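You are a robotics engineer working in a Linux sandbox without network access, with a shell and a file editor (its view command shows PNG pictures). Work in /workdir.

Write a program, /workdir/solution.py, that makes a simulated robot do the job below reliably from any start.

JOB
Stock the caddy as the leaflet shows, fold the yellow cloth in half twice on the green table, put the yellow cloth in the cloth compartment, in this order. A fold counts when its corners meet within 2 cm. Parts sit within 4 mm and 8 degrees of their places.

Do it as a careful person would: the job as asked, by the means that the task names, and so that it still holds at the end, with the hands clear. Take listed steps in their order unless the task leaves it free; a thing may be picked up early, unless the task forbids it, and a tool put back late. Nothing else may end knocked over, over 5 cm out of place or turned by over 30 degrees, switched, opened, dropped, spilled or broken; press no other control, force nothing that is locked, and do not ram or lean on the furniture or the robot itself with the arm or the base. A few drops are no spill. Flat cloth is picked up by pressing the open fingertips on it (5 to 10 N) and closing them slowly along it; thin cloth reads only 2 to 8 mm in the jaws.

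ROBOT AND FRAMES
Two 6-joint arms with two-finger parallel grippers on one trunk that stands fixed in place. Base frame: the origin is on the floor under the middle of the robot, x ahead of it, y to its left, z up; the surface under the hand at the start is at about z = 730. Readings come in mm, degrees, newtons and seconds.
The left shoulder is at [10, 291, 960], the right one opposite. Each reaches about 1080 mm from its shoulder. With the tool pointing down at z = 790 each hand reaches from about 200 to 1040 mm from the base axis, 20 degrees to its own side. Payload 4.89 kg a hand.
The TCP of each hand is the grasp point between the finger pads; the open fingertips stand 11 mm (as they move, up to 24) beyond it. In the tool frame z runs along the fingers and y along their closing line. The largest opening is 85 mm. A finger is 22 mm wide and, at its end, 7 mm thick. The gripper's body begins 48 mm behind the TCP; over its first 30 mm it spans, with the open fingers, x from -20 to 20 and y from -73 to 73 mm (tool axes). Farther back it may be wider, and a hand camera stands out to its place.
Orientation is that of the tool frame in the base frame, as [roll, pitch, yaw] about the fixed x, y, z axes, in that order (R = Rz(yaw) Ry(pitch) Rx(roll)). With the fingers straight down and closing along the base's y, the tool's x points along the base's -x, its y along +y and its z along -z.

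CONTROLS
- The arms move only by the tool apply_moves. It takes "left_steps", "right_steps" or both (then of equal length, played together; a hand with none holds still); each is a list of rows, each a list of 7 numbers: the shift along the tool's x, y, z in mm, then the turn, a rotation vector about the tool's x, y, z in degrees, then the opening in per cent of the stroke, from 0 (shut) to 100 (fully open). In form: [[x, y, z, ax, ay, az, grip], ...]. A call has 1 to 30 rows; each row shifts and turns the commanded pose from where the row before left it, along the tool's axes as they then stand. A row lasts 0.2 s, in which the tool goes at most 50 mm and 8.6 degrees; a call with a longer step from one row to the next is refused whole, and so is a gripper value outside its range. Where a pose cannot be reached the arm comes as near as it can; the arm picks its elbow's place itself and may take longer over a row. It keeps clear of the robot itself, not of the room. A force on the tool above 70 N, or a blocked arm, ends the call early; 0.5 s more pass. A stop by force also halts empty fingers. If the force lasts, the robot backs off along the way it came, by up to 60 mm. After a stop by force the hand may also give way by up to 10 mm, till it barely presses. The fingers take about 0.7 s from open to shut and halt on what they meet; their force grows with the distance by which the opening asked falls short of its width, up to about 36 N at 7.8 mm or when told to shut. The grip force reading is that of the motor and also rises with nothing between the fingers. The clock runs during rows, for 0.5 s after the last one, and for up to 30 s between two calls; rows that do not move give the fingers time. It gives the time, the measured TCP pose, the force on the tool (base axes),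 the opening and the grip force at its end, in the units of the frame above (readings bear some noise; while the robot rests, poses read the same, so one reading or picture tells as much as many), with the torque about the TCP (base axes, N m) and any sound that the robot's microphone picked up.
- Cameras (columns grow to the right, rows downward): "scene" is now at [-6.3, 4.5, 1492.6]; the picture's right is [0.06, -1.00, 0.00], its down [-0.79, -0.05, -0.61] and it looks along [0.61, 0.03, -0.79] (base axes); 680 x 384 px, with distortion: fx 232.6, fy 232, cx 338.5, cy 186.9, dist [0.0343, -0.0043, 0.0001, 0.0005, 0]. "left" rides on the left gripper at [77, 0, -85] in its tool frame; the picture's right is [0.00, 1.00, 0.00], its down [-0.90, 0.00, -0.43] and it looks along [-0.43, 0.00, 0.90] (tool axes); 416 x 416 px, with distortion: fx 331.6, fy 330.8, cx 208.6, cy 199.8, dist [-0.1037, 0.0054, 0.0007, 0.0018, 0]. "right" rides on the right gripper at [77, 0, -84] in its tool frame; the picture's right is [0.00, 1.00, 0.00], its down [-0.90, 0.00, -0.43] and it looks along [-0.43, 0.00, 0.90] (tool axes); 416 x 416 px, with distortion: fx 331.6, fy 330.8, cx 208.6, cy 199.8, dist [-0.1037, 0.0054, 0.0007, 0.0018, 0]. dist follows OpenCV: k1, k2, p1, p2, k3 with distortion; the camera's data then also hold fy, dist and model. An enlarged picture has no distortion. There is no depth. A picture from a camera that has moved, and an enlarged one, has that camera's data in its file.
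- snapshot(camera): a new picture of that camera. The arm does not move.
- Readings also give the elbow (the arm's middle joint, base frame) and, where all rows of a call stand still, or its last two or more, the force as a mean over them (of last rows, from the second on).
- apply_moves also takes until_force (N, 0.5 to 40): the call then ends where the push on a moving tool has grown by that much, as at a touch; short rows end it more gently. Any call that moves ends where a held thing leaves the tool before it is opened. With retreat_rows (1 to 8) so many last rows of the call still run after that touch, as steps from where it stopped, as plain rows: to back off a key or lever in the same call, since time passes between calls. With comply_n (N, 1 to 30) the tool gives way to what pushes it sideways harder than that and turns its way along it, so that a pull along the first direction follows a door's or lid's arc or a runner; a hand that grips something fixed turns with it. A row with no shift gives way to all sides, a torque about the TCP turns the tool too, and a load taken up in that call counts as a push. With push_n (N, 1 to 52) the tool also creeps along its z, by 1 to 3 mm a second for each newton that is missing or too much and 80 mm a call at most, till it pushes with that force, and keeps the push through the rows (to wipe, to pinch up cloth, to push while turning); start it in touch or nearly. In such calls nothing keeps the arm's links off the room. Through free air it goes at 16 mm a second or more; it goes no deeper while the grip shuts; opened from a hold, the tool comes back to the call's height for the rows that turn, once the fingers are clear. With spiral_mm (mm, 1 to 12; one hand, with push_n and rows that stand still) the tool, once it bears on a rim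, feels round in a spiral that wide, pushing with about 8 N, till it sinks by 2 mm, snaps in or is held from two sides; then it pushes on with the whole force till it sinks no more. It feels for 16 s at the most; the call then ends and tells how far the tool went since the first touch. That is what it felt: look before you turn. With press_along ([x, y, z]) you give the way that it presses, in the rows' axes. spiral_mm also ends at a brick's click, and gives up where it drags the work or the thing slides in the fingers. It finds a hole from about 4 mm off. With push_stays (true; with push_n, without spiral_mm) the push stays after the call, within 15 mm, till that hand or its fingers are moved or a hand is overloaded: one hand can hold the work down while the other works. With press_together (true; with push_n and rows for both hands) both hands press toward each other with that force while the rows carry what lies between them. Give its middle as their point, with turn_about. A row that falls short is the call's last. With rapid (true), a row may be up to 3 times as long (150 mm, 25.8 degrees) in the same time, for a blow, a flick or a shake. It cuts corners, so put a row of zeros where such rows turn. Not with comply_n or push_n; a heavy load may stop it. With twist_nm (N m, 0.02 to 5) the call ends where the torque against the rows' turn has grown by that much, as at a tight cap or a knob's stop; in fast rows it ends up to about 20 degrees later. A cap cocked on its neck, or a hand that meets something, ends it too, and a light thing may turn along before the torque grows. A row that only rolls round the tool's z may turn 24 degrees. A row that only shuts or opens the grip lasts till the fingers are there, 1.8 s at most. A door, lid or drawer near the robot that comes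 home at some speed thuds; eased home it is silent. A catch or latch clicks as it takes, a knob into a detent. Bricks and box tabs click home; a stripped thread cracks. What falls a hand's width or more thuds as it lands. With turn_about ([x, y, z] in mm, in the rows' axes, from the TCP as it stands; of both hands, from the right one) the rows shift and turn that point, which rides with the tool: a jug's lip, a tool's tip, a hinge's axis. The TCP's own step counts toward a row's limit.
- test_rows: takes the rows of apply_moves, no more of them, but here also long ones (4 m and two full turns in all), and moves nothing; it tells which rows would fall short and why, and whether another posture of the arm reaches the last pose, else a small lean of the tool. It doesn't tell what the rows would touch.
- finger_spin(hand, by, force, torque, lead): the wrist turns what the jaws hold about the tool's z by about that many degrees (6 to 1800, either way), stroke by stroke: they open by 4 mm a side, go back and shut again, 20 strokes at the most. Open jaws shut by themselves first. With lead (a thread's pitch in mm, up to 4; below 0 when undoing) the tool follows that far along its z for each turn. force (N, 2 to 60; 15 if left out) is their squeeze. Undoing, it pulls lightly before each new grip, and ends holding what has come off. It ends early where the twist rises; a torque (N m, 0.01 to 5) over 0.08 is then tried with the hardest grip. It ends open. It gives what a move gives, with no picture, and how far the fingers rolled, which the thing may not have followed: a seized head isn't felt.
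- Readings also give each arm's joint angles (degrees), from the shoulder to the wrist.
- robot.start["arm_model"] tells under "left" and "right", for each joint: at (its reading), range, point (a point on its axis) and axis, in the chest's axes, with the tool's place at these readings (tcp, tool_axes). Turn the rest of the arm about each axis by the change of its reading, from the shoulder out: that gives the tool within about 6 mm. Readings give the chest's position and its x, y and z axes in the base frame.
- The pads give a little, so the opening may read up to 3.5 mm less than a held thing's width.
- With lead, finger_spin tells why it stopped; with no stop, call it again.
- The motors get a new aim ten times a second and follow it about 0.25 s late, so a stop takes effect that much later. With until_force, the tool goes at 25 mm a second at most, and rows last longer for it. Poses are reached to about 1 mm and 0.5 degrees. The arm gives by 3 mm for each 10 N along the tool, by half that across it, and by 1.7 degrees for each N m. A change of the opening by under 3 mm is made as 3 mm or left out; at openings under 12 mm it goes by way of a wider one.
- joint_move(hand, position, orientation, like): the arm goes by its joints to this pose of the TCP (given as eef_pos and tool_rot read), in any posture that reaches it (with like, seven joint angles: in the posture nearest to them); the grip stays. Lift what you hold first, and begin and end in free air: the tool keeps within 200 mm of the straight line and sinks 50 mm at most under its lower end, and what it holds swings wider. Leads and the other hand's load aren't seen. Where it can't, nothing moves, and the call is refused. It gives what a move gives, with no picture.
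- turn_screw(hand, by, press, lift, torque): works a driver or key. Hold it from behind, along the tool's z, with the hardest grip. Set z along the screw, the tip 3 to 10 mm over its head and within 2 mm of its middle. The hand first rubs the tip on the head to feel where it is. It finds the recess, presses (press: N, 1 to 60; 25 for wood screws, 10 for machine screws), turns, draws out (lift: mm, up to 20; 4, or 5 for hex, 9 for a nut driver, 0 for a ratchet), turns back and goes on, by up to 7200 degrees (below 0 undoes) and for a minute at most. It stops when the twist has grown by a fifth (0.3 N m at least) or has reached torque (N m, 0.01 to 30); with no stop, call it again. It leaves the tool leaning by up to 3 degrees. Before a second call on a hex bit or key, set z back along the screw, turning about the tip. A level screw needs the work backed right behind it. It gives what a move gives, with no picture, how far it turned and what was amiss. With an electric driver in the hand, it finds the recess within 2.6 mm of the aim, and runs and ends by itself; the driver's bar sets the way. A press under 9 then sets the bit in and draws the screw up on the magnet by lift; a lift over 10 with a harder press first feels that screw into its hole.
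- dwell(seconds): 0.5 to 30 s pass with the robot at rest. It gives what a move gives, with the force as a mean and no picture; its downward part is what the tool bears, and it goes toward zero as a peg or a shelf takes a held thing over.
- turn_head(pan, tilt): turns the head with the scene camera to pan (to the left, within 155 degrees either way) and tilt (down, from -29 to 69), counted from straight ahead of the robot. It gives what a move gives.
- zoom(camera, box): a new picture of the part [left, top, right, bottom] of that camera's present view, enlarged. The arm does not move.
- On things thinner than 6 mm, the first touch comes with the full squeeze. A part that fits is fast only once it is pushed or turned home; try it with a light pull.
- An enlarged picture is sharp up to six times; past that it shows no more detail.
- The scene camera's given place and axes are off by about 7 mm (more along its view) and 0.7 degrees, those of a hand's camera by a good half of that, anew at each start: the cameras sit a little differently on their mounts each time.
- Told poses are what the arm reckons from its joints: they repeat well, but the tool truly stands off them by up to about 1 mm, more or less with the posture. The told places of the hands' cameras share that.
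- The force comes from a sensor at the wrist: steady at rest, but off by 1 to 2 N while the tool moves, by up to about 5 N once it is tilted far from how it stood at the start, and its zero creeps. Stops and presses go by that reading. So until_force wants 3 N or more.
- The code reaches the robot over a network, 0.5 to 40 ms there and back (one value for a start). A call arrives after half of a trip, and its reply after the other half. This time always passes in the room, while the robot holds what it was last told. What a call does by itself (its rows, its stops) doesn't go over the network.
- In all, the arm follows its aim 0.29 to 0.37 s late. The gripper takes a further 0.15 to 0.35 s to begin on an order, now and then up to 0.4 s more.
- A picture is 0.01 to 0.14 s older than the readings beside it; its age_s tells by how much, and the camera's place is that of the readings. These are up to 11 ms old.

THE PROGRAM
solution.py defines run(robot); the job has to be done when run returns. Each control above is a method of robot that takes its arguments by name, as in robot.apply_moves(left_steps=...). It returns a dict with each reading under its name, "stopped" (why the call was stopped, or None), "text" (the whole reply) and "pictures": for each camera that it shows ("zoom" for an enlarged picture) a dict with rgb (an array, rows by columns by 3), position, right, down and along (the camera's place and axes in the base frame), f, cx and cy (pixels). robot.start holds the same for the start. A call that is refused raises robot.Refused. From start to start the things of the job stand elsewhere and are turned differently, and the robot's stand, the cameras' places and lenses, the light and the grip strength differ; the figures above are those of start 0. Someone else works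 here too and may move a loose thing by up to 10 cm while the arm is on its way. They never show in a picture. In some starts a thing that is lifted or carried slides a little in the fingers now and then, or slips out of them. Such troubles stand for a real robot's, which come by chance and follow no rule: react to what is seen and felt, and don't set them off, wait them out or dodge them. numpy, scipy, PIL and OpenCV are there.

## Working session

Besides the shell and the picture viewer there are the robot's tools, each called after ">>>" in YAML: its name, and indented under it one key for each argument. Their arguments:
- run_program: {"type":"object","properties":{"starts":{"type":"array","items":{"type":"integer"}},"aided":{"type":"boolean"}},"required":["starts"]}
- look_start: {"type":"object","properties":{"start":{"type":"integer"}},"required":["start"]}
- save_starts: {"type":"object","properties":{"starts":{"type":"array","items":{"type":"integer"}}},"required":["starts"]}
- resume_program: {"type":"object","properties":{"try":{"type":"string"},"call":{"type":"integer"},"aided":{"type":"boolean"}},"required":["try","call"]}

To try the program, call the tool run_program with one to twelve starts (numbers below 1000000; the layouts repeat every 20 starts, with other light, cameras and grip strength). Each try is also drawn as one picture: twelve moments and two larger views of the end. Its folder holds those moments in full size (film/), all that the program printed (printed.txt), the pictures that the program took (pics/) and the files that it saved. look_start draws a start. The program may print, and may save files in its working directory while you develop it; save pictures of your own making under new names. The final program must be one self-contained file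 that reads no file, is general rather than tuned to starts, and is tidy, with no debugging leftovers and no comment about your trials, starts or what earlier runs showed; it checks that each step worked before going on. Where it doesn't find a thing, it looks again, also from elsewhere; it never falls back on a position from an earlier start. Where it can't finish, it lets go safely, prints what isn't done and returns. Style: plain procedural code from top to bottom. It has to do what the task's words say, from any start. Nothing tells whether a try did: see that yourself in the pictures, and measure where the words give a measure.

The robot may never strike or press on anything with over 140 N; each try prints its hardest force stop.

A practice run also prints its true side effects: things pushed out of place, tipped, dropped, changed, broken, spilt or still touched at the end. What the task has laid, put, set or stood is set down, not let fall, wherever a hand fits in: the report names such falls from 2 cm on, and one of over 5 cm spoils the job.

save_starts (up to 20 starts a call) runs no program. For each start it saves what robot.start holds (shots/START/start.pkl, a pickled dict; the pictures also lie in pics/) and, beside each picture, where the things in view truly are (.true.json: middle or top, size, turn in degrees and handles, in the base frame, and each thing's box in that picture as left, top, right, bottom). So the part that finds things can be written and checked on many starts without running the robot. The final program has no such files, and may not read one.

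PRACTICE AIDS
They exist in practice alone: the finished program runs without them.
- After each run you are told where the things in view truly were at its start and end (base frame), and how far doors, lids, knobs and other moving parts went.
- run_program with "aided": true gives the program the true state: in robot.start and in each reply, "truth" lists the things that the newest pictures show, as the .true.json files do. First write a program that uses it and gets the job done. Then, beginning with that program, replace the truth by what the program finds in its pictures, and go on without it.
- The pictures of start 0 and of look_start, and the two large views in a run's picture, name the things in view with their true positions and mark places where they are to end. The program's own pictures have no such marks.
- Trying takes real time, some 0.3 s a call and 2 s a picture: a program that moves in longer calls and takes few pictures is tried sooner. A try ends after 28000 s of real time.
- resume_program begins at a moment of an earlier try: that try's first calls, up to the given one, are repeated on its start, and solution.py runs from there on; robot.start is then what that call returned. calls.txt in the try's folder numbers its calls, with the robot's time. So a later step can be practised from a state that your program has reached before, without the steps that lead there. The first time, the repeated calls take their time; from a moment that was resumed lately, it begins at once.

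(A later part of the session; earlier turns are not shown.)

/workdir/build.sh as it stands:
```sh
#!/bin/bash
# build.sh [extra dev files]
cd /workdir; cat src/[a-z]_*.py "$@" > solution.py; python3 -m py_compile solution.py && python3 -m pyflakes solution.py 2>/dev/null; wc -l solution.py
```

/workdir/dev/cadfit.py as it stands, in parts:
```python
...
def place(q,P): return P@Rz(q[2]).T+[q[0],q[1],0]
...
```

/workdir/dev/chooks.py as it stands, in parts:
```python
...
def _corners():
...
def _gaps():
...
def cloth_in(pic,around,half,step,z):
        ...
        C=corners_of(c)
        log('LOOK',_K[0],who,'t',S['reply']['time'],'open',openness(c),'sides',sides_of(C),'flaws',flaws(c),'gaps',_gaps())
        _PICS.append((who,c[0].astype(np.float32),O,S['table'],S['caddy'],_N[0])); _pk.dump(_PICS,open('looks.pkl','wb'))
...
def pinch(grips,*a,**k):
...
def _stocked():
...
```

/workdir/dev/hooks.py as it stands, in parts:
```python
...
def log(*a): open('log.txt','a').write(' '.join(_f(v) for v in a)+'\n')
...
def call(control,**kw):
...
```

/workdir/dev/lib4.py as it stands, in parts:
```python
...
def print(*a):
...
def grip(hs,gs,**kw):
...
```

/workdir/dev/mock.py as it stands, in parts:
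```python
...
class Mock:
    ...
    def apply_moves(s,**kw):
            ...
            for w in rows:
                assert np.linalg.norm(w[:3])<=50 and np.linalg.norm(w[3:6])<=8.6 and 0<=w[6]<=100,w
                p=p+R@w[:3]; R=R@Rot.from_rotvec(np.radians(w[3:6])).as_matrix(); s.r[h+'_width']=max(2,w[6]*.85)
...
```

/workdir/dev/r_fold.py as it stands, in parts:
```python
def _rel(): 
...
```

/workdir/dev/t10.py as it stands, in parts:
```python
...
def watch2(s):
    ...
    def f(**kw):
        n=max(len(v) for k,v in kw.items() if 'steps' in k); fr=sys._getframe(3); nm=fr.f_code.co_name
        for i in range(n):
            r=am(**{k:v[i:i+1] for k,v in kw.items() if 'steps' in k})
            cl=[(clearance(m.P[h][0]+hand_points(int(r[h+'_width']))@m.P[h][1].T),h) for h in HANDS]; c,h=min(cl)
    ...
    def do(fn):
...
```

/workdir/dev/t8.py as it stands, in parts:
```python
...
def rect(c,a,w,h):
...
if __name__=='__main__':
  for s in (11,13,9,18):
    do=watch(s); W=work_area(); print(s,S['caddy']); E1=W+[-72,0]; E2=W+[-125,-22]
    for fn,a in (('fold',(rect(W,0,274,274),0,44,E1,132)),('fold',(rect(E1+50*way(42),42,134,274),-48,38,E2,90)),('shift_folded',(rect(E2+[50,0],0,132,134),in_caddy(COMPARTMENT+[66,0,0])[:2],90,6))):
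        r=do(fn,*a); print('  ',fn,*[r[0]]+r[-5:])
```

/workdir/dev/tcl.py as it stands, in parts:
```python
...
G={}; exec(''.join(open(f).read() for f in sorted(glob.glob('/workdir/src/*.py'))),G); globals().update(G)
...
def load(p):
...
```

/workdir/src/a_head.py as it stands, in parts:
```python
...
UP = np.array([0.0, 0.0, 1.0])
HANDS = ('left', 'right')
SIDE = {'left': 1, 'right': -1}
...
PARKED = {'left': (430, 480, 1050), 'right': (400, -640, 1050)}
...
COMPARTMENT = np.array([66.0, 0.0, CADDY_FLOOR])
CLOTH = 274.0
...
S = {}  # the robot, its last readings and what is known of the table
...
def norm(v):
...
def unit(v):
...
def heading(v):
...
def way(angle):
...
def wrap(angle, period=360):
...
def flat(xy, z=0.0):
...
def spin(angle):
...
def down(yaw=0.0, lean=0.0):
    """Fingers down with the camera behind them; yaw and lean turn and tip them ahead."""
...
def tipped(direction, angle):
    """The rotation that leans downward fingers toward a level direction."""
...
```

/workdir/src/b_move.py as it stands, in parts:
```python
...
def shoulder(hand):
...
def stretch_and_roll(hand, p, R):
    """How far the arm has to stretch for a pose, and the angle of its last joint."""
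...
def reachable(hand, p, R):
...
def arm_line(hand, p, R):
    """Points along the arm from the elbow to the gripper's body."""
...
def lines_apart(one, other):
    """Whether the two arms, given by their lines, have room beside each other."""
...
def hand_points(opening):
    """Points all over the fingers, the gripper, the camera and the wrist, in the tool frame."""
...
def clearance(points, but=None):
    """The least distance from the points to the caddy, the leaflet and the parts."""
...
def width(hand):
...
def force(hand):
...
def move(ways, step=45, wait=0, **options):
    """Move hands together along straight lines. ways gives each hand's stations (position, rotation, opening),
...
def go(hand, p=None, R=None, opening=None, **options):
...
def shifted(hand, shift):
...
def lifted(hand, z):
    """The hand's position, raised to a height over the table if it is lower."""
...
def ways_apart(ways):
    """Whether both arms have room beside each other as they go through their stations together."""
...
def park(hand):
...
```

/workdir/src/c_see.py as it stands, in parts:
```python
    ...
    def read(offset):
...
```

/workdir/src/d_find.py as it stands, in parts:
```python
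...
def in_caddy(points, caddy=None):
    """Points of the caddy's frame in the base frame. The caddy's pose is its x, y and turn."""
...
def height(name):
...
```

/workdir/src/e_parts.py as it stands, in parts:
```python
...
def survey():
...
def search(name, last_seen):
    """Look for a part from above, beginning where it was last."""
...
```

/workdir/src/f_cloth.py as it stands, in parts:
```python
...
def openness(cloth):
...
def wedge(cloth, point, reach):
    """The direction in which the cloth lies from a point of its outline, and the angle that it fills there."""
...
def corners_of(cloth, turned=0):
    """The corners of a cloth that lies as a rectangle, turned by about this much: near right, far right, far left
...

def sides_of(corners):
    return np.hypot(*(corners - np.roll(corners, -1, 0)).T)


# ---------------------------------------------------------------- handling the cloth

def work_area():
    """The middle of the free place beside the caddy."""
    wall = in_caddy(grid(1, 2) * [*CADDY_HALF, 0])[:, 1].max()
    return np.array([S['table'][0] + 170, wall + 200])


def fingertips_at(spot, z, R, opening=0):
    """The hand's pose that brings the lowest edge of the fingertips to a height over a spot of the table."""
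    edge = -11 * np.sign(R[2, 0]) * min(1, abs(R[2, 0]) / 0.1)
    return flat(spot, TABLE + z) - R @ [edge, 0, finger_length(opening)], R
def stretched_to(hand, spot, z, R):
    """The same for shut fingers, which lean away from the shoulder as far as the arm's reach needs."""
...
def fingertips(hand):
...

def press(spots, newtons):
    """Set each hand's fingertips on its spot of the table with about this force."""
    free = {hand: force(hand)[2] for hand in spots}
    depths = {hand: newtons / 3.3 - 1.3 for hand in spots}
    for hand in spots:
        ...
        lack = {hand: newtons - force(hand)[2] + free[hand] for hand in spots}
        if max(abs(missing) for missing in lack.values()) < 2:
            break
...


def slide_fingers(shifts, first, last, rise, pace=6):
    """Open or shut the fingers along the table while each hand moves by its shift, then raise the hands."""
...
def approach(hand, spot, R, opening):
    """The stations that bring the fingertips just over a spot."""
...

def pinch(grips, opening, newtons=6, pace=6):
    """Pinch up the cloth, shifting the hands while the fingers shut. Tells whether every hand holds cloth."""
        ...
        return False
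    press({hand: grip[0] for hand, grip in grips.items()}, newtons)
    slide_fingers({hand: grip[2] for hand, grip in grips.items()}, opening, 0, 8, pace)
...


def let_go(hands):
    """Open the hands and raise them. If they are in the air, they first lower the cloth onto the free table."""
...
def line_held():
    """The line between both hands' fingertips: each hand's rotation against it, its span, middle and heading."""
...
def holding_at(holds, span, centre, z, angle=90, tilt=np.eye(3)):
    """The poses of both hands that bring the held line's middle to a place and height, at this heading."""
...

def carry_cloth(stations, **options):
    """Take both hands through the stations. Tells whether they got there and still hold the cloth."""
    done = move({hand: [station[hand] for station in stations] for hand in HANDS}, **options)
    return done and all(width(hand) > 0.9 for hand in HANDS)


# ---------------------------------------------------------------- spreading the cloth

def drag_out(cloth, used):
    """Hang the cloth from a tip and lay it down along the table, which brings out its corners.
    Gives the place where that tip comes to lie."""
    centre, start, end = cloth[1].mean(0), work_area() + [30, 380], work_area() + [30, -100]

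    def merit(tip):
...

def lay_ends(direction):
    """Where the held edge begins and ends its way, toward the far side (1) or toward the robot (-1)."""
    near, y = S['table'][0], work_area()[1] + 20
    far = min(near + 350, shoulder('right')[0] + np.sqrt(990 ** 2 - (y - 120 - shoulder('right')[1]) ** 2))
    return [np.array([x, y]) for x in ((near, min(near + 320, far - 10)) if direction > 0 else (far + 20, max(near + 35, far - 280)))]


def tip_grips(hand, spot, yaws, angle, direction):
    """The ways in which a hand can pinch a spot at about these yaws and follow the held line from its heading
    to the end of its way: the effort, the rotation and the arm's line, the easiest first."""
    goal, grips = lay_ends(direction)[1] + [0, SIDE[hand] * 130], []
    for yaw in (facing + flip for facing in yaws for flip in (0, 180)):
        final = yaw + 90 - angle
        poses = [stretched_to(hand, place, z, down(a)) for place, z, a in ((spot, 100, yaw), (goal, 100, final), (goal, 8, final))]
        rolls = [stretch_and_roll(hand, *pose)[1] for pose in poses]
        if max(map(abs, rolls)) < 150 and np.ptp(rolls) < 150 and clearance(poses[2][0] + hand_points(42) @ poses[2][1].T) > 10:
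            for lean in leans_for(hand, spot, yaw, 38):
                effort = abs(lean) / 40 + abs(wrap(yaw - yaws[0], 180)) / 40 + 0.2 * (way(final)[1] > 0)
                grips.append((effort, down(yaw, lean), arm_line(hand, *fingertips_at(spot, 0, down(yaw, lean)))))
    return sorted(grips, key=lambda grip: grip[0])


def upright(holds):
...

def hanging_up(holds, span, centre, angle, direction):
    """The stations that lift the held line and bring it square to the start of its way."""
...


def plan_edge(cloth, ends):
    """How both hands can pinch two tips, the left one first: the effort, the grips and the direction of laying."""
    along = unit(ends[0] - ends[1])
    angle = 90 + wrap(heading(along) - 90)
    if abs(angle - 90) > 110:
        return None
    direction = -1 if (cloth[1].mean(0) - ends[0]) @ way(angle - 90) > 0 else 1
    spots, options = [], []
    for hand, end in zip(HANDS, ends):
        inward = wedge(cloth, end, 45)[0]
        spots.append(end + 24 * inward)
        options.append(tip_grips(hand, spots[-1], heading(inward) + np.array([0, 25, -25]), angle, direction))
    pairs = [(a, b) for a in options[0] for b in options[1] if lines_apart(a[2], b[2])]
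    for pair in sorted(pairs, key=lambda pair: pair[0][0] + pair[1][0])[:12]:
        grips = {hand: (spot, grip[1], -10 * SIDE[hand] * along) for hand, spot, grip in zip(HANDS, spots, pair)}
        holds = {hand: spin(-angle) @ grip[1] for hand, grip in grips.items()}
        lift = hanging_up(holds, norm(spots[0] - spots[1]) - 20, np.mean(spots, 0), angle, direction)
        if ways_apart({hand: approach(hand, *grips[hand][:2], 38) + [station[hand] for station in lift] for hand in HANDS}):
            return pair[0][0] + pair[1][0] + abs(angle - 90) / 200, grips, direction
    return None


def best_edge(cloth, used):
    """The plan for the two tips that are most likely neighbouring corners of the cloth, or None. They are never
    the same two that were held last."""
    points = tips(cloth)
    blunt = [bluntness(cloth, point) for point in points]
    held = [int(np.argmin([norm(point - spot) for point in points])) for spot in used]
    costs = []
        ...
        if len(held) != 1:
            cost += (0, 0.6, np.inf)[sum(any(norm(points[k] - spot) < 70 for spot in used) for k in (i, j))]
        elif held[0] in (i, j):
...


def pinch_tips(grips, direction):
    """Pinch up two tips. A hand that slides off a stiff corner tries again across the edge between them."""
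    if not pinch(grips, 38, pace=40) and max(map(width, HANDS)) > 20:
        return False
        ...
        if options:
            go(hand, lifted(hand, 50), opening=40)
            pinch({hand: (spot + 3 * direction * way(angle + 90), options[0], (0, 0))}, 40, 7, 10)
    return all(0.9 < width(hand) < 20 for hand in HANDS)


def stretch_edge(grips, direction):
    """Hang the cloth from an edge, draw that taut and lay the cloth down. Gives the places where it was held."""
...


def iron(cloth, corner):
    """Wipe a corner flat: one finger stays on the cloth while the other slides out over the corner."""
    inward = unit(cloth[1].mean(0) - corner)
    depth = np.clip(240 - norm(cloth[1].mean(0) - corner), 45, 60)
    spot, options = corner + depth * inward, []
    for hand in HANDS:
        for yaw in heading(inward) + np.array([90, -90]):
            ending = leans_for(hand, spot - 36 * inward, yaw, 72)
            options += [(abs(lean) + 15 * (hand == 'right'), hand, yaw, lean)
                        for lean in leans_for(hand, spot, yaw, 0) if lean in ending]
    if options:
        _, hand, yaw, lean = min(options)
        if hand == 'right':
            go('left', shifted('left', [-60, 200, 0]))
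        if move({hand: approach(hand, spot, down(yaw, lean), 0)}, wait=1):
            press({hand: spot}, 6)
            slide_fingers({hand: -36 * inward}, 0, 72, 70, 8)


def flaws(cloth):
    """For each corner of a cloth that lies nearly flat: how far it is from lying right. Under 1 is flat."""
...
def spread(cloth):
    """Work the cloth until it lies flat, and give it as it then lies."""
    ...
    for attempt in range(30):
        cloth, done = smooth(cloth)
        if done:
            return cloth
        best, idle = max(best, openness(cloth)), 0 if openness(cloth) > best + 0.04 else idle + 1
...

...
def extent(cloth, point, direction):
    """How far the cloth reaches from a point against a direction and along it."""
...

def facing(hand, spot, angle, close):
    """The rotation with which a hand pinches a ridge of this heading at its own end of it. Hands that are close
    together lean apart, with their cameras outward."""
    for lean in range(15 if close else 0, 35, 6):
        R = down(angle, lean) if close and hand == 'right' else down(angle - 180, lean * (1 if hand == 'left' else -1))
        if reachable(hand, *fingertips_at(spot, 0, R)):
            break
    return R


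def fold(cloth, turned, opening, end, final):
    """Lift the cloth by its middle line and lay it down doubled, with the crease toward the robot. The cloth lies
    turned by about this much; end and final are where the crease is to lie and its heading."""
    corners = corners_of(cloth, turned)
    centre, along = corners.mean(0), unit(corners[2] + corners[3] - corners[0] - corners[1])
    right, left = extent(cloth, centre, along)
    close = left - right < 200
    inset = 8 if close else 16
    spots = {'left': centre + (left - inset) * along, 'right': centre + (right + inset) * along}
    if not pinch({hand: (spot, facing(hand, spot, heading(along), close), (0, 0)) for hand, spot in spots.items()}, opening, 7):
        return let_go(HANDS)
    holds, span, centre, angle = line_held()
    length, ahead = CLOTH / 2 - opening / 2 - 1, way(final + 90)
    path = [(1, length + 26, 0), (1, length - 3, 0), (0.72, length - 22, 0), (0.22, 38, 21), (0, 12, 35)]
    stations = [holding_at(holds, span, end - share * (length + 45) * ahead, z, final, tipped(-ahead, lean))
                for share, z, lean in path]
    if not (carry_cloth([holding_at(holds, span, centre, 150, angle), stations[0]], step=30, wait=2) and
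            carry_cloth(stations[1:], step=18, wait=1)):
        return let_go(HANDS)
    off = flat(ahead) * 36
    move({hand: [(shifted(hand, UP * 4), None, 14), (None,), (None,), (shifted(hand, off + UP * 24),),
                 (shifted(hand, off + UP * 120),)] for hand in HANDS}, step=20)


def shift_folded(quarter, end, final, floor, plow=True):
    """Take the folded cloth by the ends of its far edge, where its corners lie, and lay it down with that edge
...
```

View /workdir/pics/m.png

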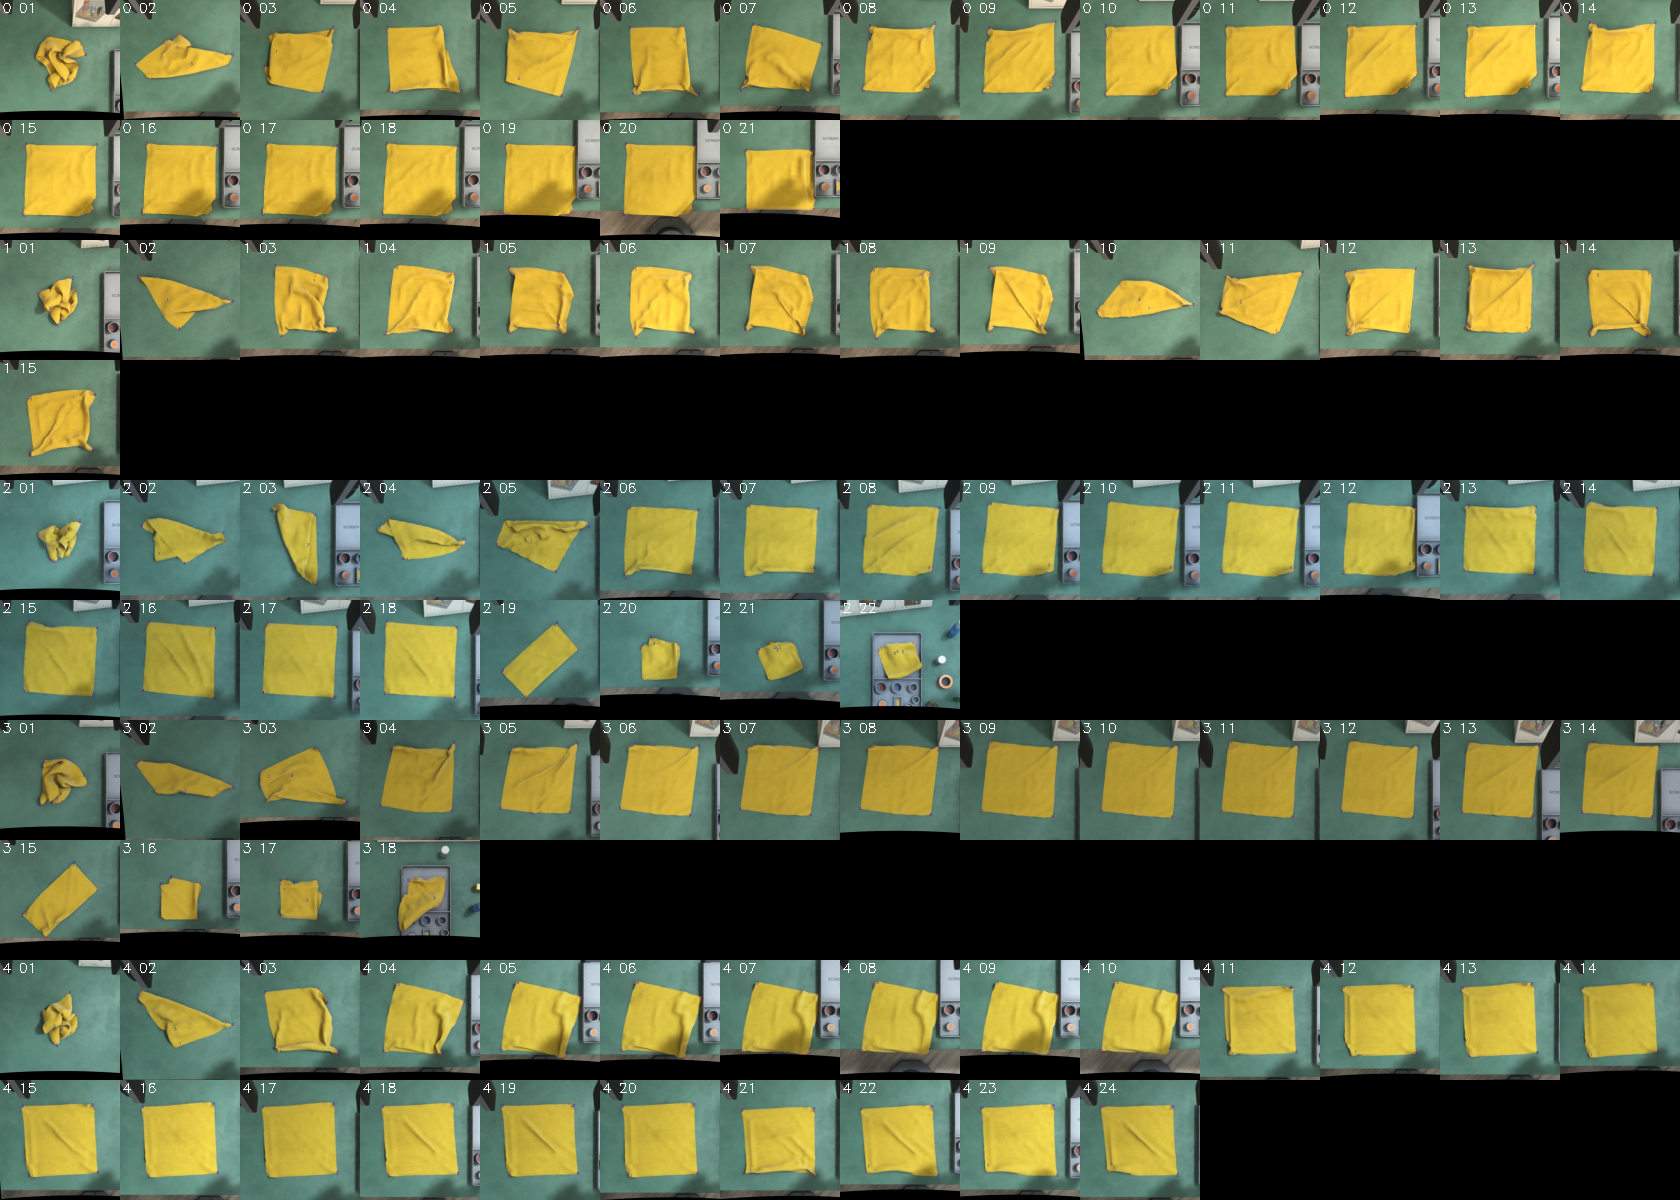

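```bash
cd /workdir; cp src/f_cloth.py dev/f_cloth_028.py; python3 - <<'EOF'
import re
s=open('src/f_cloth.py').read()
def sub(name,new):
    global s
    m=re.search(r'^def '+name+r'\(.*?(?=^def |^# ----|\Z)',s,re.S|re.M); assert m,name
    s=s[:m.start()]+(new.strip('\n')+'\n\n\n' if new else '')+s[m.end():]
sub('flaw','''
def square_corner(cloth, tip, along):
    """Whether a tip is a flat corner with one of its edges in this direction."""
    inward, angle = wedge(cloth, tip, 45)
    return 78 < angle < 108 and 0.55 < inward @ along < 0.83
''')
sub('sides_of','''
def sides_of(corners):
    return np.hypot(*(corners - np.roll(corners, -1, 0)).T)


def missing(cloth):
    """By how much each corner of a nearly flat cloth falls short of its place."""
    angle = wrap(cv2.minAreaRect(cloth[0].astype(np.float32))[2], 90)
    offsets = cloth[0] - cloth[1].mean(0)
    return np.array([CLOTH / np.sqrt(2) - (offsets @ way(angle + a)).max() for a in (-135, -45, 45, 135)])


def lies_flat(cloth):
    return openness(cloth) > 0.95 and missing(cloth).max() < 9
''')
sub('carry_cloth','''
def carry_cloth(stations, **options):
    """Take the hands through the stations. Tells whether they got there and still hold the cloth."""
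    done = move({hand: [station[hand] for station in stations] for hand in stations[0]}, **options)
    return done and all(width(hand) > 0.9 for hand in stations[0])


def unpinch(spots, shift, opening):
    """Undo the pinches: set the fingertips on the cloth and slide them open, which draws the ridges flat."""
    move({hand: [(None, None, 12), (None,), (None,)] for hand in spots})
    press(spots, 6)
    slide_fingers({hand: shift for hand in spots}, 12, opening, 90, 8)
''')
sub('lay_ends','''
def lay_ends(direction):
    """Where the held edge begins and ends its way, toward the far side (1) or toward the robot (-1)."""
    near, y = S['table'][0], work_area()[1]
    far = min(near + 370, shoulder('right')[0] + np.sqrt(1040 ** 2 - (y - 120 - shoulder('right')[1]) ** 2))
    return [np.array([x, y]) for x in ((near - 30, min(near + 300, far - 70)) if direction > 0 else (far, near + 55))]
''')
sub('tip_grips','''
def tip_grips(hand, spot, yaws, angle, direction):
    """The ways in which a hand can pinch a spot at about these yaws and follow the held line from its heading
    to the end of its way: the effort, the rotation and the arm's line, the easiest first."""
    goal, grips = lay_ends(direction)[1] + [0, SIDE[hand] * 125], []
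    for yaw in (facing + flip for facing in yaws for flip in (0, 180)):
        final = yaw + 90 - angle
        poses = [stretched_to(hand, place, z, down(a)) for place, z, a in ((spot, 100, yaw), (goal, 100, final), (goal, 8, final))]
        rolls = [stretch_and_roll(hand, *pose)[1] for pose in poses]
        if max(map(abs, rolls)) < 150 and np.ptp(rolls) < 150 and clearance(poses[2][0] + hand_points(44) @ poses[2][1].T) > 10:
            for lean in leans_for(hand, spot, yaw, 44):
                effort = abs(lean) / 40 + abs(wrap(yaw - yaws[0], 180)) / 40 + 0.2 * (way(final)[1] > 0)
                grips.append((effort, down(yaw, lean), arm_line(hand, *fingertips_at(spot, 0, down(yaw, lean)))))
    return sorted(grips, key=lambda grip: grip[0])
''')
sub('hanging_up','''
def hanging_up(holds, span, centre, angle):
    """The stations that lift the held line and bring it square over the free table."""
    goal = work_area() - [40, 0]
    return [holding_at(A, span - 3, centre + share * (goal - centre), z, angle + share * (90 - angle))
            for share, z, A in ((0, 110, holds), (0.5, 230, holds), (1, 300, upright(holds)))]
''')
sub('plan_edge','''
def plan_edge(cloth, ends):
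    """How both hands can pinch two tips, the left one first: the effort, the grips and the direction of laying.
    A narrow tip is squeezed from its sides; at a flat corner a ridge is drawn up beside the edge."""
    along = unit(ends[0] - ends[1])
    angle = 90 + wrap(heading(along) - 90)
    if abs(angle - 90) > 110:
        return None
    direction = -1 if (cloth[1].mean(0) - ends[0]) @ way(angle - 90) > 0 else 1
    spots, shifts, options = [], [], []
    for hand, end in zip(HANDS, ends):
        inward, other = wedge(cloth, end, 45)[0], -SIDE[hand] * along
        if square_corner(cloth, end, other):
            spot, shift, yaws = end + 16 * other + 34 * direction * way(angle + 90), 0 * other, [angle]
        else:
            spot, shift, yaws = end + 24 * inward, 10 * other, heading(inward) + np.array([0, 25, -25])
        spots.append(spot)
        shifts.append(shift)
        options.append(tip_grips(hand, spot, yaws, angle, direction))
    pairs = [(a, b) for a in options[0] for b in options[1] if lines_apart(a[2], b[2])]
    for pair in sorted(pairs, key=lambda pair: pair[0][0] + pair[1][0])[:12]:
        grips = {hand: (spot, grip[1], shift) for hand, spot, grip, shift in zip(HANDS, spots, pair, shifts)}
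        holds = {hand: spin(-angle) @ grip[1] for hand, grip in grips.items()}
        lift = hanging_up(holds, norm(spots[0] - spots[1]) - 20, np.mean(spots, 0), angle)
        if ways_apart({hand: approach(hand, *grips[hand][:2], 42) + [station[hand] for station in lift] for hand in HANDS}):
            return pair[0][0] + pair[1][0] + abs(angle - 90) / 200, grips, direction
    return None
''')
s=s.replace('''The plan for the two tips that are most likely neighbouring corners of the cloth, or None. They are never
    the same two that were held last."""''','''The plan for the two tips that are most likely neighbouring corners of the cloth, or None. The two that were
    held last are taken again only if they lie flat."""''')
s=s.replace('''            cost += (0, 0.6, np.inf)[sum(''','''            along = unit(points[j] - points[i])
            again = 1.5 if length > 260 and square_corner(cloth, points[i], along) and square_corner(cloth, points[j], -along) else np.inf
            cost += (0, 0.6, again)[sum(''')
s=s.replace("if not pinch(grips, 38, pace=40) and","if not pinch(grips, 42, 7, 8) and")
s=s.replace('''go(hand, lifted(hand, 50), opening=40)
            pinch({hand: (spot + 3 * direction * way(angle + 90), options[0], (0, 0))}, 40, 7, 10)''','''go(hand, lifted(hand, 50), opening=44)
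            pinch({hand: (spot + 14 * direction * way(angle + 90), options[0], (0, 0))}, 44, 7, 8)''')
sub('stretch_edge','''
def shake():
    move({hand: [(shifted(hand, [x, 0, 0]),) for x in (60, -60, 60, -60, 60, -60, 0)] for hand in HANDS}, step=61, rapid=True)


def setting_down(hand, spot, R):
    """The rotation nearest to this one with which a hand can press both fingertips on a spot."""
    yaw = heading(R[:, 1]) - 90
    leans = leans_for(hand, spot, yaw, 44)
    return down(yaw, leans[0]) if leans else stretched_to(hand, spot, 0, R)[1]


def stretch_edge(grips, direction):
    """Hang the cloth from an edge, draw that taut, shake the cloth and lay it down. Gives the places where it was held."""
    start, end = lay_ends(direction)
    ahead, places = np.array([direction, 0.0]), [grips[hand][0] for hand in HANDS]
    if pinch_tips(grips, direction):
        holds, span, centre, angle = line_held()
        if carry_cloth(hanging_up(holds, span, centre, angle), wait=1):
            move({hand: [(shifted(hand, [0, SIDE[hand] * max(8, 160 - span / 2), 0]),)] for hand in HANDS}, step=4, until_force=3)
            holds, span = upright(holds), line_held()[1] - 5
            carry_cloth([holding_at(holds, span, line_held()[2], 300)])
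            shake()
            spots = {hand: end + [0, SIDE[hand] * span / 2] for hand in HANDS}
            turned = {hand: setting_down(hand, spots[hand], spin(90) @ holds[hand]) for hand in HANDS}
            laying = [holding_at(holds, span, start + x * ahead, z) for x, z in ((28, 242), (85, 205))]
            laying += [{hand: fingertips_at(spots[hand] + x * ahead, z, turned[hand]) for hand in HANDS}
                       for x, z in ((-30, 34), (0, 24), (-15, 4))]
            if carry_cloth([holding_at(holds, span, start, 280)], step=30, wait=2) and carry_cloth(laying, step=30):
                unpinch({hand: spot - 15 * ahead for hand, spot in spots.items()}, 34 * ahead, 48)
                return [spot + 30 * ahead for spot in spots.values()]
        places = [fingertips(hand)[:2] for hand in HANDS]
    let_go(HANDS)
    return places
''')
sub('iron','''
def iron(cloth, corner):
    """Wipe a corner flat: one finger stays on the cloth while the other slides out over the corner.
    Tells whether a hand could do that."""
    inward = unit(cloth[1].mean(0) - corner)
    spot, options = corner + 55 * inward, []
    for hand in HANDS:
        for yaw in heading(inward) + np.array([90, -90]):
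            ending = leans_for(hand, spot - 28 * inward, yaw, 68)
            options += [(abs(lean) + 15 * (hand == 'right'), hand, yaw, lean)
                        for lean in leans_for(hand, spot, yaw, 12) if lean in ending]
    if options:
        _, hand, yaw, lean = min(options)
        if hand == 'right':
            go('left', shifted('left', [-60, 200, 0]))
        if move({hand: approach(hand, spot, tipped(-inward, 1) @ down(yaw, lean), 12)}, wait=1):
            press({hand: spot}, 6)
            slide_fingers({hand: -28 * inward}, 12, 68, 70, 8)
    return bool(options)
''')
sub('flaws','')
sub('smooth','''
def smooth(cloth, used):
    """Wipe those corners of a nearly flat cloth that were held last. Gives the cloth as it then lies."""
    for spot in used:
        corners, faults = corners_of(cloth), missing(cloth)
        held = np.hypot(*(corners[:, None] - used).T).min(0) < 70
        nearest = np.argmin(np.hypot(*(corners - spot).T))
        if not lies_flat(cloth) and openness(cloth) > 0.86 and faults[~held].max() < 14 and faults[nearest] > 6:
            if iron(cloth, corners[nearest]):
                cloth = look_at_cloth(work_area())
    return cloth
''')
s=s.replace('''        cloth, done = smooth(cloth)
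        if done:
            return cloth''','''        cloth = smooth(cloth, used)
        if lies_flat(cloth):
            return cloth''')
sub('facing','''
def facing(hand, spot, angle, close):
    """The rotation with which a hand pinches a ridge of this heading at its own end of it. Where the hands are close
    together, the right one leans aside, with its camera outward."""
    aside = close and hand == 'right'
    for lean in range(28 if aside else 0, 41, 6):
        R = down(angle, lean) if aside else down(angle - 180, lean * SIDE[hand])
        if reachable(hand, *fingertips_at(spot, 0, R)):
            break
    return R
''')
sub('fold','''
def fold(cloth, turned, opening, end, final):
    """Lift the cloth by its middle line and lay it down doubled, with the crease toward the robot. The cloth lies
    turned by about this much; end and final are where the crease is to lie and its heading."""
    corners = corners_of(cloth, turned)
    centre, along = corners.mean(0), unit(corners[2] + corners[3] - corners[0] - corners[1])
    right, left = extent(cloth, centre, along)
    close = left - right < 200
    spots = {'left': centre + (left - (26 if close else 16)) * along, 'right': centre + (right + (8 if close else 16)) * along}
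    if not pinch({hand: (spot, facing(hand, spot, heading(along), close), (0, 0)) for hand, spot in spots.items()}, opening, 9):
        return let_go(HANDS)
    holds, span, centre, angle = line_held()
    length, ahead = CLOTH / 2 - opening / 2 - 1, way(final + 90)
    path = [(1, length + 26, 0), (1, length + 12, 0), (0.72, length - 24, 0), (0.22, 38, 21), (0, 12, 35)]
    stations = [holding_at(holds, span - 3, end - share * (length + 55) * ahead, z, final, tipped(-ahead, lean))
                for share, z, lean in path]
    if not (carry_cloth([holding_at(holds, span - 3, centre, 150, angle), stations[0]], step=30, wait=2) and
            carry_cloth(stations[1:], step=18, wait=1)):
        return let_go(HANDS)
    off = flat(ahead) * (opening / 2 + 14)
    move({hand: [(shifted(hand, UP * 4), None, 16), (None,), (None,), (shifted(hand, off + UP * 24),),
                 (shifted(hand, off + UP * 120),)] for hand in HANDS}, step=20)
''')
sub('shift_folded','''
def shift_folded(quarter, kind, goal, final, floor):
    """Take the folded cloth and lay it down with its middle at the goal, turned to this heading, on a floor of this height."""
    corners = corners_of(quarter)
    centre, along = corners.mean(0), unit(corners[2] + corners[3] - corners[0] - corners[1])
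    angle = heading(along) - 90
    yaw = angle + 45 * (kind == 'corner')
    rear, front = extent(quarter, centre, way(yaw))
    inset, opening = {'corner': (24, 48), 'edge': (17, 48), 'middle': (-rear, 76)}[kind]
    spot = centre + (rear + inset) * way(yaw)
    go('right', np.array(PARKED['right'], float), down())
    if not pinch({'left': (spot, setting_down('left', spot, down(yaw)), (0, 0))}, opening, 9):
        return let_go(['left'])
    length, ahead = front - rear - inset, -way(yaw + final - angle)
    end, R = goal - (rear + inset) * ahead, down(yaw + final - angle)
    path = [(1, length + 36), (1, length + 12), (0.72, length - 24), (0.22, 38), (0, 12)]
    drag = 0 if kind == 'middle' else length + 45
    stations = [stretched_to('left', spot, length + 36, down(yaw)),
                stretched_to('left', (spot + end - drag * ahead) / 2, max(length + 50, 170), down(yaw + (final - angle) / 2)),
                stretched_to('left', end - drag * ahead, max(length + 50, 170), R)]
    stations += [stretched_to('left', end - share * drag * ahead, floor + z, R) for share, z in path[:-1]]
    stations.append(fingertips_at(end, floor + 10, setting_down('left', end, R)))
    if not (carry_cloth([{'left': pose} for pose in stations[:4]], step=30, wait=2) and
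            carry_cloth([{'left': pose} for pose in stations[4:]], step=18, wait=1)):
        return let_go(['left'])
    unpinch({'left': end}, (0, 0), opening + 4, floor + 4)
''')
s=s.replace("def unpinch(spots, shift, opening):","def unpinch(spots, shift, opening, floor=0):").replace("press(spots, 6)\n    slide","press(spots, 6, floor)\n    slide")
s=s.replace('def press(spots, newtons):\n    """Set each hand\'s fingertips on its spot of the table with about this force."""','def press(spots, newtons, floor=0):\n    """Set each hand\'s fingertips on its spot, on a floor of this height, with about this force."""').replace("depths = {hand: newtons / 3.3 - 1.3 for","depths = {hand: newtons / 3.3 - 1.3 - floor for")
s=s.replace("max(abs(missing) for missing in lack.values())","max(map(abs, lack.values()))")
s=s.replace("def pinch(grips, opening, newtons=6, pace=6):","def pinch(grips, opening, newtons=6, pace=6, floor=0):").replace("for hand, grip in grips.items()}, newtons)","for hand, grip in grips.items()}, newtons, floor)")
s=s.replace("(0, 0))}, opening, 9):\n        return let_go(['left'])","(0, 0))}, opening, 9, floor=4):\n        return let_go(['left'])")
s=re.sub(r'\n{4,}','\n\n\n',s).rstrip('\n')+'\n'
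open('src/f_cloth.py','w').write(s)
h=open('dev/chooks.py').read().replace("'flaws',flaws(c)","'miss',missing(c)")
open('dev/chooks.py','w').write(h)
EOF
cat > dev/r_flat.py <<'EOF'
_lac=look_at_cloth
def _capped(*a):
    if S['reply']['time']>470 and not S.get('flat'): raise RuntimeError('dev cap')
    return _lac(*a)
look_at_cloth=_capped
_lf=lies_flat
def lies_flat(c): return _lf(c) or (S['reply']['time']>340 and openness(c)>0.92 and missing(c).max()<20)
_SH=[0]
def _hang(tag):
    call('snapshot',camera='scene'); O=_corners(); top=np.mean([fingertips(h) for h in HANDS],0)
    log('HANG',tag,S['reply']['time'],_gaps(),'drop',(top[2]-O[:,2]).round().astype(int).tolist(),'x',(O[:,0]-top[0]).round().astype(int).tolist(),[width(h) for h in HANDS])
def shake():
    kinds={'A':([45,0,0],3,46,{}),'B':([75,0,0],3,76,{'rapid':True}),'C':([60,0,0],4,121,{'rapid':True}),'D':([0,0,70],3,141,{'rapid':True})}
    _hang('-')
    for k in ('AB','CB','DC','BD','AC','DB')[(_SH[0]+S['v'])%6]:
        d,n,step,o=kinds[k]; d=np.array(d,float); base=d*[0,0,1]
        move({h:[(shifted(h,base+s*d),) for s in (1,-1)*n]+[(shifted(h,0*d),)] for h in HANDS},step=step,wait=4,**o); _hang(k)
    _SH[0]+=1
_pe=pinch_tips
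def pinch_tips(g,d): log('NOTE edge',d,['ridge' if norm(x[2])<1 else 'tip' for x in g.values()]); return _pe(g,d)
def run(robot):
    begin(robot); survey(); _stocked(); v=S['v']=int(robot.start['left_eef_pos'][0]*10)%6; log('NOTE variant',v)
    try: cloth=spread(look_at_cloth())
    except RuntimeError as e: log('NOTE',e); return
    S['flat']=True; log('FLAT',S['reply']['time'],_gaps(),missing(cloth)); W=work_area()
    fold(cloth,0,44,W+[-72,0],132); strip=look_at_cloth(W,4); log('FOLD1',S['reply']['time'],_gaps())
    op=(52,68)[v%2]; fold(strip,-48,op,W+[-115,-22],90); quarter=look_at_cloth(W,8); log('FOLD2',op,S['reply']['time'],_gaps(),_rel())
    kinds=[('edge','corner','middle')[(v+i)%3] for i in range(3)]
    for k in kinds[:2]:
        shift_folded(quarter,k,W+[-30,-22],0,0); quarter=look_at_cloth(W,8); log('FOLD3',k,S['reply']['time'],_gaps(),_rel())
    k=kinds[2]; shift_folded(quarter,k,in_caddy(COMPARTMENT)[:2],S['caddy'][2]-(180 if k=='corner' else 90),6); look_at_cloth(in_caddy(COMPARTMENT)[:2],14)
    log('STOW',k,S['reply']['time'],_gaps(),_rel(),_corners().mean(0)-in_caddy(COMPARTMENT))
    park('left')
EOF
python3 - <<'EOF'
import re
s=open('/workdir/dev/t8.py').read()
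s=s[:s.index("    for fn,a in")]+'''    C=in_caddy(COMPARTMENT)[:2]; Q=rect(W+[-50,-22],0,132,134)
    for fn,a in [('fold',(rect(W,0,274,274),0,44,E1,132)),('fold',(rect(E1+50*way(42),42,134,274),-48,68,E2,90))]+[('shift_folded',(Q,k,C,f,6)) for k,f in(('edge',-90),('corner',-180),('middle',-90))]:
        r=do(fn,*a); print('  ',fn,a[1],*[r[0]]+r[-6:])
'''
s=s.replace("[-125,-22]","[-115,-22]").replace("(11,13,9,18)","(11,13,9,18,5)")
open('/workdir/dev/t8.py','w').write(s)
EOF
sed -i 's/assert np.linalg.norm(w\[:3\])<=50 and/assert np.linalg.norm(w[:3])<=(150 if kw.get("rapid") else 50) and/' dev/mock.py
sed -i "s/n=max(len(v) for k,v in kw.items() if 'steps' in k)/n=max(len(v) for k,v in kw.items() if 'steps' in k); rp=kw.get('rapid')/; s/r=am(\*\*{k/r=am(rapid=rp,**{k/" dev/t8.py dev/t10.py
./build.sh dev/hooks.py dev/chooks.py dev/r_flat.py; cd dev; python3 t8.py; python3 - <<'EOF'
import pickle
for s in range(20):
    st=pickle.load(open(f'/workdir/shots/{s}/start.pkl','rb')); L=pickle.load(open('/workdir/dev/layouts.pkl','rb'))[s]
    print(s,int(st['left_eef_pos'][0]*10)%6,[round(x) for x in L['grey caddy']['centre'][:2]],end=' | ')
EOF
```

```text
1686 solution.py
11 [553. -40.   0.]
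   fold 0 (236, 635, 129, 59) (236, 612, 129, 56) (236, 611, 129, 56) (236, 612, 129, 56) (225, 786, 129, 68) (237, 797, 88, 27) (237, 509, 88, 27)
   fold -48 (143, 603, 141, 90) (143, 566, 141, 97) (144, 566, 141, 98) (144, 565, 141, 98) (136, 602, 141, 76) (144, 600, 88, 13) (144, 449, 87, 23)
   shift_folded edge (377, 618, 52, 160) (696, 582, 64, -9) (696, 582, 64, -7) (697, 582, 64, -8) (698, 582, 64, -9) (699, 582, 64, -11) (667, 594, 64, -11)
   shift_folded corner (377, 618, 52, 160) (713, 623, 111, -9) (714, 623, 111, -7) (715, 622, 111, -8) (716, 622, 111, -9) (716, 622, 111, -11) (686, 634, 111, -11)
   shift_folded middle (377, 618, 52, 160) (654, 613, 61, -9) (655, 612, 61, -7) (655, 612, 61, -8) (656, 612, 61, -9) (656, 612, 61, -11) (628, 622, 61, -11)
13 [753.  10.   0.]
   fold 0 (235, 794, 123, 59) (235, 790, 123, 56) (235, 789, 123, 56) (235, 790, 123, 56) (236, 827, 123, 67) (236, 826, 84, 27) (236, 682, 83, 27)
   fold -48 (138, 753, 144, 102) (138, 719, 144, 97) (139, 719, 144, 98) (140, 719, 144, 98) (136, 788, 144, 76) (144, 786, 94, 13) (144, 598, 95, 23)
   shift_folded edge (412, 767, 52, 182) (805, 731, 73, -9) (805, 731, 73, -7) (805, 731, 73, -8) (806, 731, 73, -9) (806, 730, 73, -11) (780, 740, 73, -11)
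   shift_folded corner (412, 767, 52, 182) (827, 776, 119, -9) (828, 776, 119, -7) (828, 775, 119, -8) (828, 775, 119, -9) (829, 775, 119, -11) (805, 784, 119, -11)
   shift_folded middle (412, 767, 52, 182) (770, 753, 70, -9) (770, 753, 70, -7) (770, 753, 70, -8) (771, 753, 70, -9) (771, 753, 70, -11) (748, 761, 70, -11)
9 [ 753. -140.    0.]
   fold 0 (240, 782, 114, 59) (240, 696, 114, 56) (240, 695, 114, 56) (240, 696, 114, 56) (227, 797, 114, 68) (228, 795, 76, 27) (227, 585, 74, 27)
   fold -48 (144, 786, 131, 102) (144, 606, 131, 97) (144, 606, 131, 98) (144, 605, 131, 98) (136, 706, 131, 76) (144, 704, 81, 13) (144, 486, 77, 23)
   shift_folded edge (415, 799, 52, 185) (691, 794, 64, -10) (692, 794, 64, -8) (692, 794, 64, -9) (693, 794, 64, -10) (693, 793, 64, -11) (675, 802, 64, -11)
   shift_folded corner (415, 799, 52, 185) (725, 794, 111, -11) (726, 794, 111, -11) (726, 794, 111, -11) (727, 794, 111, -11) (727, 793, 111, -11) (710, 800, 111, -10)
   shift_folded middle (415, 799, 52, 185) (655, 799, 61, -11) (656, 799, 61, -11) (656, 799, 61, -10) (657, 799, 61, -11) (657, 799, 61, -11) (641, 806, 61, -11)
18 [753. -40.   0.]
   fold 0 (238, 775, 120, 59) (238, 757, 120, 56) (238, 756, 120, 56) (238, 757, 120, 56) (234, 793, 120, 68) (234, 796, 82, 27) (234, 648, 80, 27)
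   fold -48 (144, 762, 140, 102) (144, 680, 140, 97) (144, 680, 140, 98) (144, 679, 140, 98) (136, 758, 140, 76) (144, 757, 89, 13) (144, 559, 88, 23)
   shift_folded edge (415, 775, 52, 183) (768, 754, 70, -9) (769, 754, 70, -7) (769, 754, 70, -8) (770, 753, 70, -9) (770, 753, 70, -11) (745, 763, 70, -11)
   shift_folded corner (415, 775, 52, 183) (789, 797, 116, -9) (789, 797, 116, -7) (790, 797, 116, -8) (790, 797, 116, -9) (790, 797, 116, -11) (770, 806, 116, -11)
   shift_folded middle (415, 775, 52, 183) (731, 778, 67, -9) (731, 778, 67, -7) (732, 778, 67, -8) (732, 778, 67, -9) (732, 778, 67, -11) (713, 786, 67, -11)
5 [703. -40.   0.]
   fold 0 (238, 738, 122, 59) (238, 718, 122, 56) (238, 718, 122, 56) (238, 718, 122, 56) (232, 789, 122, 68) (235, 794, 83, 27) (235, 610, 82, 27)
   fold -48 (144, 720, 140, 95) (144, 648, 140, 97) (144, 648, 140, 98) (144, 647, 140, 98) (136, 718, 140, 76) (144, 716, 88, 13) (144, 528, 88, 23)
   shift_folded edge (395, 734, 52, 165) (749, 710, 69, -9) (749, 710, 69, -7) (750, 709, 69, -8) (751, 709, 69, -9) (751, 709, 69, -11) (722, 719, 69, -11)
   shift_folded corner (395, 734, 52, 165) (769, 753, 115, -9) (769, 753, 115, -7) (769, 752, 115, -8) (770, 752, 115, -9) (770, 752, 115, -11) (745, 762, 115, -11)
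   shift_folded middle (395, 734, 52, 165) (712, 735, 66, -9) (713, 735, 66, -7) (713, 735, 66, -8) (713, 735, 66, -9) (714, 735, 66, -11) (689, 743, 66, -11)
0 3 [603, -140] | 1 0 [653, -90] | 2 5 [603, -90] | 3 4 [653, -90] | 4 0 [653, -140] | 5 0 [703, -40] | 6 3 [603, -90] | 7 1 [603, -140] | 8 5 [553, -190] | 9 3 [753, -140] | 10 3 [703, -190] | 11 2 [553, -40] | 12 3 [653, -140] | 13 3 [753, 10] | 14 2 [653, -190] | 15 0 [553, 10] | 16 1 [653, -40] | 17 2 [753, 10] | 18 0 [753, -40] | 19 1 [703, -140] | 
```

```bash
cd /workdir; sed -i 's/(length + 55) \* ahead/(length + 47) * ahead/' src/f_cloth.py; ./build.sh dev/hooks.py dev/chooks.py dev/r_flat.py; cd dev; python3 t8.py | grep "fold 0"; ls ../runs | grep 028 | tr '\n' ' '; time python3 t10.py 028_start0 028_start13 028_start17 028_start11 028_start4 028_start9 2>&1 | tail -40
```

```text
1686 solution.py
   fold 0 (236, 635, 129, 59) (236, 612, 129, 56) (236, 611, 129, 56) (236, 612, 129, 56) (224, 792, 129, 68) (237, 789, 88, 27) (237, 509, 88, 27)
   fold 0 (235, 794, 123, 59) (235, 790, 123, 56) (235, 789, 123, 56) (235, 790, 123, 56) (236, 819, 123, 67) (236, 818, 84, 27) (236, 682, 83, 27)
   fold 0 (240, 782, 114, 59) (240, 696, 114, 56) (240, 695, 114, 56) (240, 696, 114, 56) (227, 789, 114, 68) (228, 789, 76, 27) (227, 585, 74, 27)
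   fold 0 (238, 775, 120, 59) (238, 757, 120, 56) (238, 756, 120, 56) (238, 757, 120, 56) (233, 792, 120, 68) (234, 791, 82, 27) (234, 648, 80, 27)
   fold 0 (238, 738, 122, 59) (238, 718, 122, 56) (238, 718, 122, 56) (238, 718, 122, 56) (231, 792, 122, 68) (235, 790, 83, 27) (235, 610, 82, 27)
028_start0 028_start1 028_start10 028_start11 028_start12 028_start13 028_start16 028_start17 028_start2 028_start3 028_start4 028_start7 start0 6 edge +1 ang 16 | clear 9 slide_fingers:1223/3of9 right caddy [124. 137.  20.] cam -46
start0 7 edge -1 ang 88 | clear 8 slide_fingers:1223/3of9 right caddy [-154.  140.   21.] cam -149
start0 8 edge +1 ang 95 | clear 9 slide_fingers:1223/3of9 right caddy [124. 137.  20.] cam 136
start17 2 edge +1 ang 77 | clear 3 slide_fingers:1223/3of9 right caddy [ 97. 136.  20.] cam 120
start17 6 edge -1 ang 88 | clear 9 slide_fingers:1223/3of9 right caddy [-159.  137.   20.] cam -135
start17 7 edge -1 ang 85 | clear 8 slide_fingers:1223/3of9 right caddy [-153.  140.   21.] cam -153
Traceback (most recent call last):
  File "/workdir/dev/t10.py", line 26, in <module>
    s=int(d.split('start')[1])%20; do=watch2(s); looks=[x for x in pickle.load(open(f'/workdir/runs/{d}/looks.pkl','rb')) if isinstance(x[0],str)]
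                                                                               ~~~~^^^^^^^^^^^^^^^^^^^^^^^^^^^^^^^^^^^^^
FileNotFoundError: [Errno 2] No such file or directory: '/workdir/runs/028_start9/looks.pkl'
real	0m47.016s
user	0m47.025s
sys	0m0.168s
```

```bash
cd /workdir; sed -i "s/near, y = S\['table'\]\[0\], work_area()\[1\]$/near, y = S['table'][0], work_area()[1] + 10/; s/goal = work_area() - \[40, 0\]/goal = work_area() + [-40, 10]/" src/f_cloth.py; ./build.sh dev/hooks.py dev/chooks.py dev/r_flat.py; grep -n "work_area()\[1\]" src/f_cloth.py; cd dev; cat > t13.py <<'EOF'
from mock import *
import sys
os.makedirs('/tmp/mock',exist_ok=True); os.chdir('/tmp/mock'); open('log.txt','w'); G={}; exec(open('/workdir/solution.py').read(),G)
from t8 import rect
m=Mock(7,sorted(glob.glob('/workdir/runs/028_start7/pics/*left.png'))[3:]); G['begin'](m); S=G['S']
T={t['name']:t for t in m.T}; c=T['grey caddy']['centre']; T['yellow cloth']['own_corners']=[[438,7,731],[695,8,731],[698,282,731],[436,269,731]]
S['caddy']=np.array([c[0],c[1],0.]); S['table']=(c[0]-195,c[1]-394,c[1]+730); S['leaflet']=(np.array([c[0]+194,c[1]+100,730.]),0)
G['begin']=lambda r:0; G['survey']=lambda:0
G['run'](m); print(''.join(l for l in open('log.txt') if l.startswith(('LOOK','NOTE','HANG','F','STOW')))[:3000])
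EOF
python3 t13.py
```

```text
1686 solution.py
266:    near, y = S['table'][0], work_area()[1] + 10
Traceback (most recent call last):
  File "/workdir/dev/t13.py", line 9, in <module>
    G['run'](m); print(''.join(l for l in open('log.txt') if l.startswith(('LOOK','NOTE','HANG','F','STOW')))[:3000])
    ~~~~~~~~^^^
  File "<string>", line 1676, in run
  File "<string>", line 1657, in _capped
  File "<string>", line 1092, in look_at_cloth
  File "<string>", line 1069, in cloth_from_head
  File "<string>", line 1594, in call
  File "<string>", line 206, in call
AttributeError: 'Mock' object has no attribute 'turn_head'
```

```bash
cd /workdir/dev; sed -i "s/^G\['begin'\]=lambda r:0;/G['cloth_from_head']=G['work_area']; m.n=0; G['look_at_cloth']=(lambda L:(lambda *a:next(L)))(iter([__import__('t9').from_outline(x[1]) for x in pickle.load(open('\/workdir\/runs\/028_start7\/looks.pkl','rb')) if isinstance(x[0],str)]+[rect(G['work_area'](),0,132,134)]*9)); G['begin']=lambda r:0;/" t13.py; python3 t13.py
```

```text
Traceback (most recent call last):
  File "/workdir/dev/t13.py", line 9, in <module>
    G['run'](m); print(''.join(l for l in open('log.txt') if l.startswith(('LOOK','NOTE','HANG','F','STOW')))[:3000])
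    ~~~~~~~~^^^
  File "<string>", line 1680, in run
NameError: name '_rel' is not defined. Did you mean: '_held'?
```

```bash
cd /workdir; cat >> dev/chooks.py <<'EOF'
def _rel(): 
    O=_corners(); return (O-O.mean(0)).round().astype(int).tolist()
EOF
./build.sh dev/hooks.py dev/chooks.py dev/r_flat.py; cd dev; python3 t13.py | cut -c1-160 | tail -14
```

```text
1688 solution.py
HANG - 218.2 (257 274 262 262 378 368) drop (299 299 299 299) x (-100 157 160 -102) (2 2)
HANG A 221.9 (257 274 262 262 378 368) drop (299 299 299 299) x (-100 157 160 -102) (2 2)
HANG B 225.6 (257 274 262 262 378 368) drop (299 299 299 299) x (-100 157 160 -102) (2 2)
NOTE edge 1 (ridge tip)
HANG - 251.3 (257 274 262 262 378 368) drop (299 299 299 299) x (-100 157 160 -102) (2 2)
HANG C 254.4 (257 274 262 262 378 368) drop (299 299 299 299) x (-100 157 160 -102) (2 2)
HANG B 258.1 (257 274 262 262 378 368) drop (299 299 299 299) x (-100 157 160 -102) (2 2)
FLAT 282.6 (257 274 262 262 378 368) [0.77 6.6 8.7 5.2]
FOLD1 304.6 (257 274 262 262 378 368)
FOLD2 68 328.4 (257 274 262 262 378 368) ((-129 -134 0) (128 -134 0) (131 140 0) (-131 128 0))
FOLD3 corner 364.6 (257 274 262 262 378 368) ((-129 -134 0) (128 -134 0) (131 140 0) (-131 128 0))
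FOLD3 middle 387.1 (257 274 262 262 378 368) ((-129 -134 0) (128 -134 0) (131 140 0) (-131 128 0))
STOW edge 412.3 (257 274 262 262 378 368) ((-129 -134 0) (128 -134 0) (131 140 0) (-131 128 0)) [-102.2 281.5 -5.0]
```

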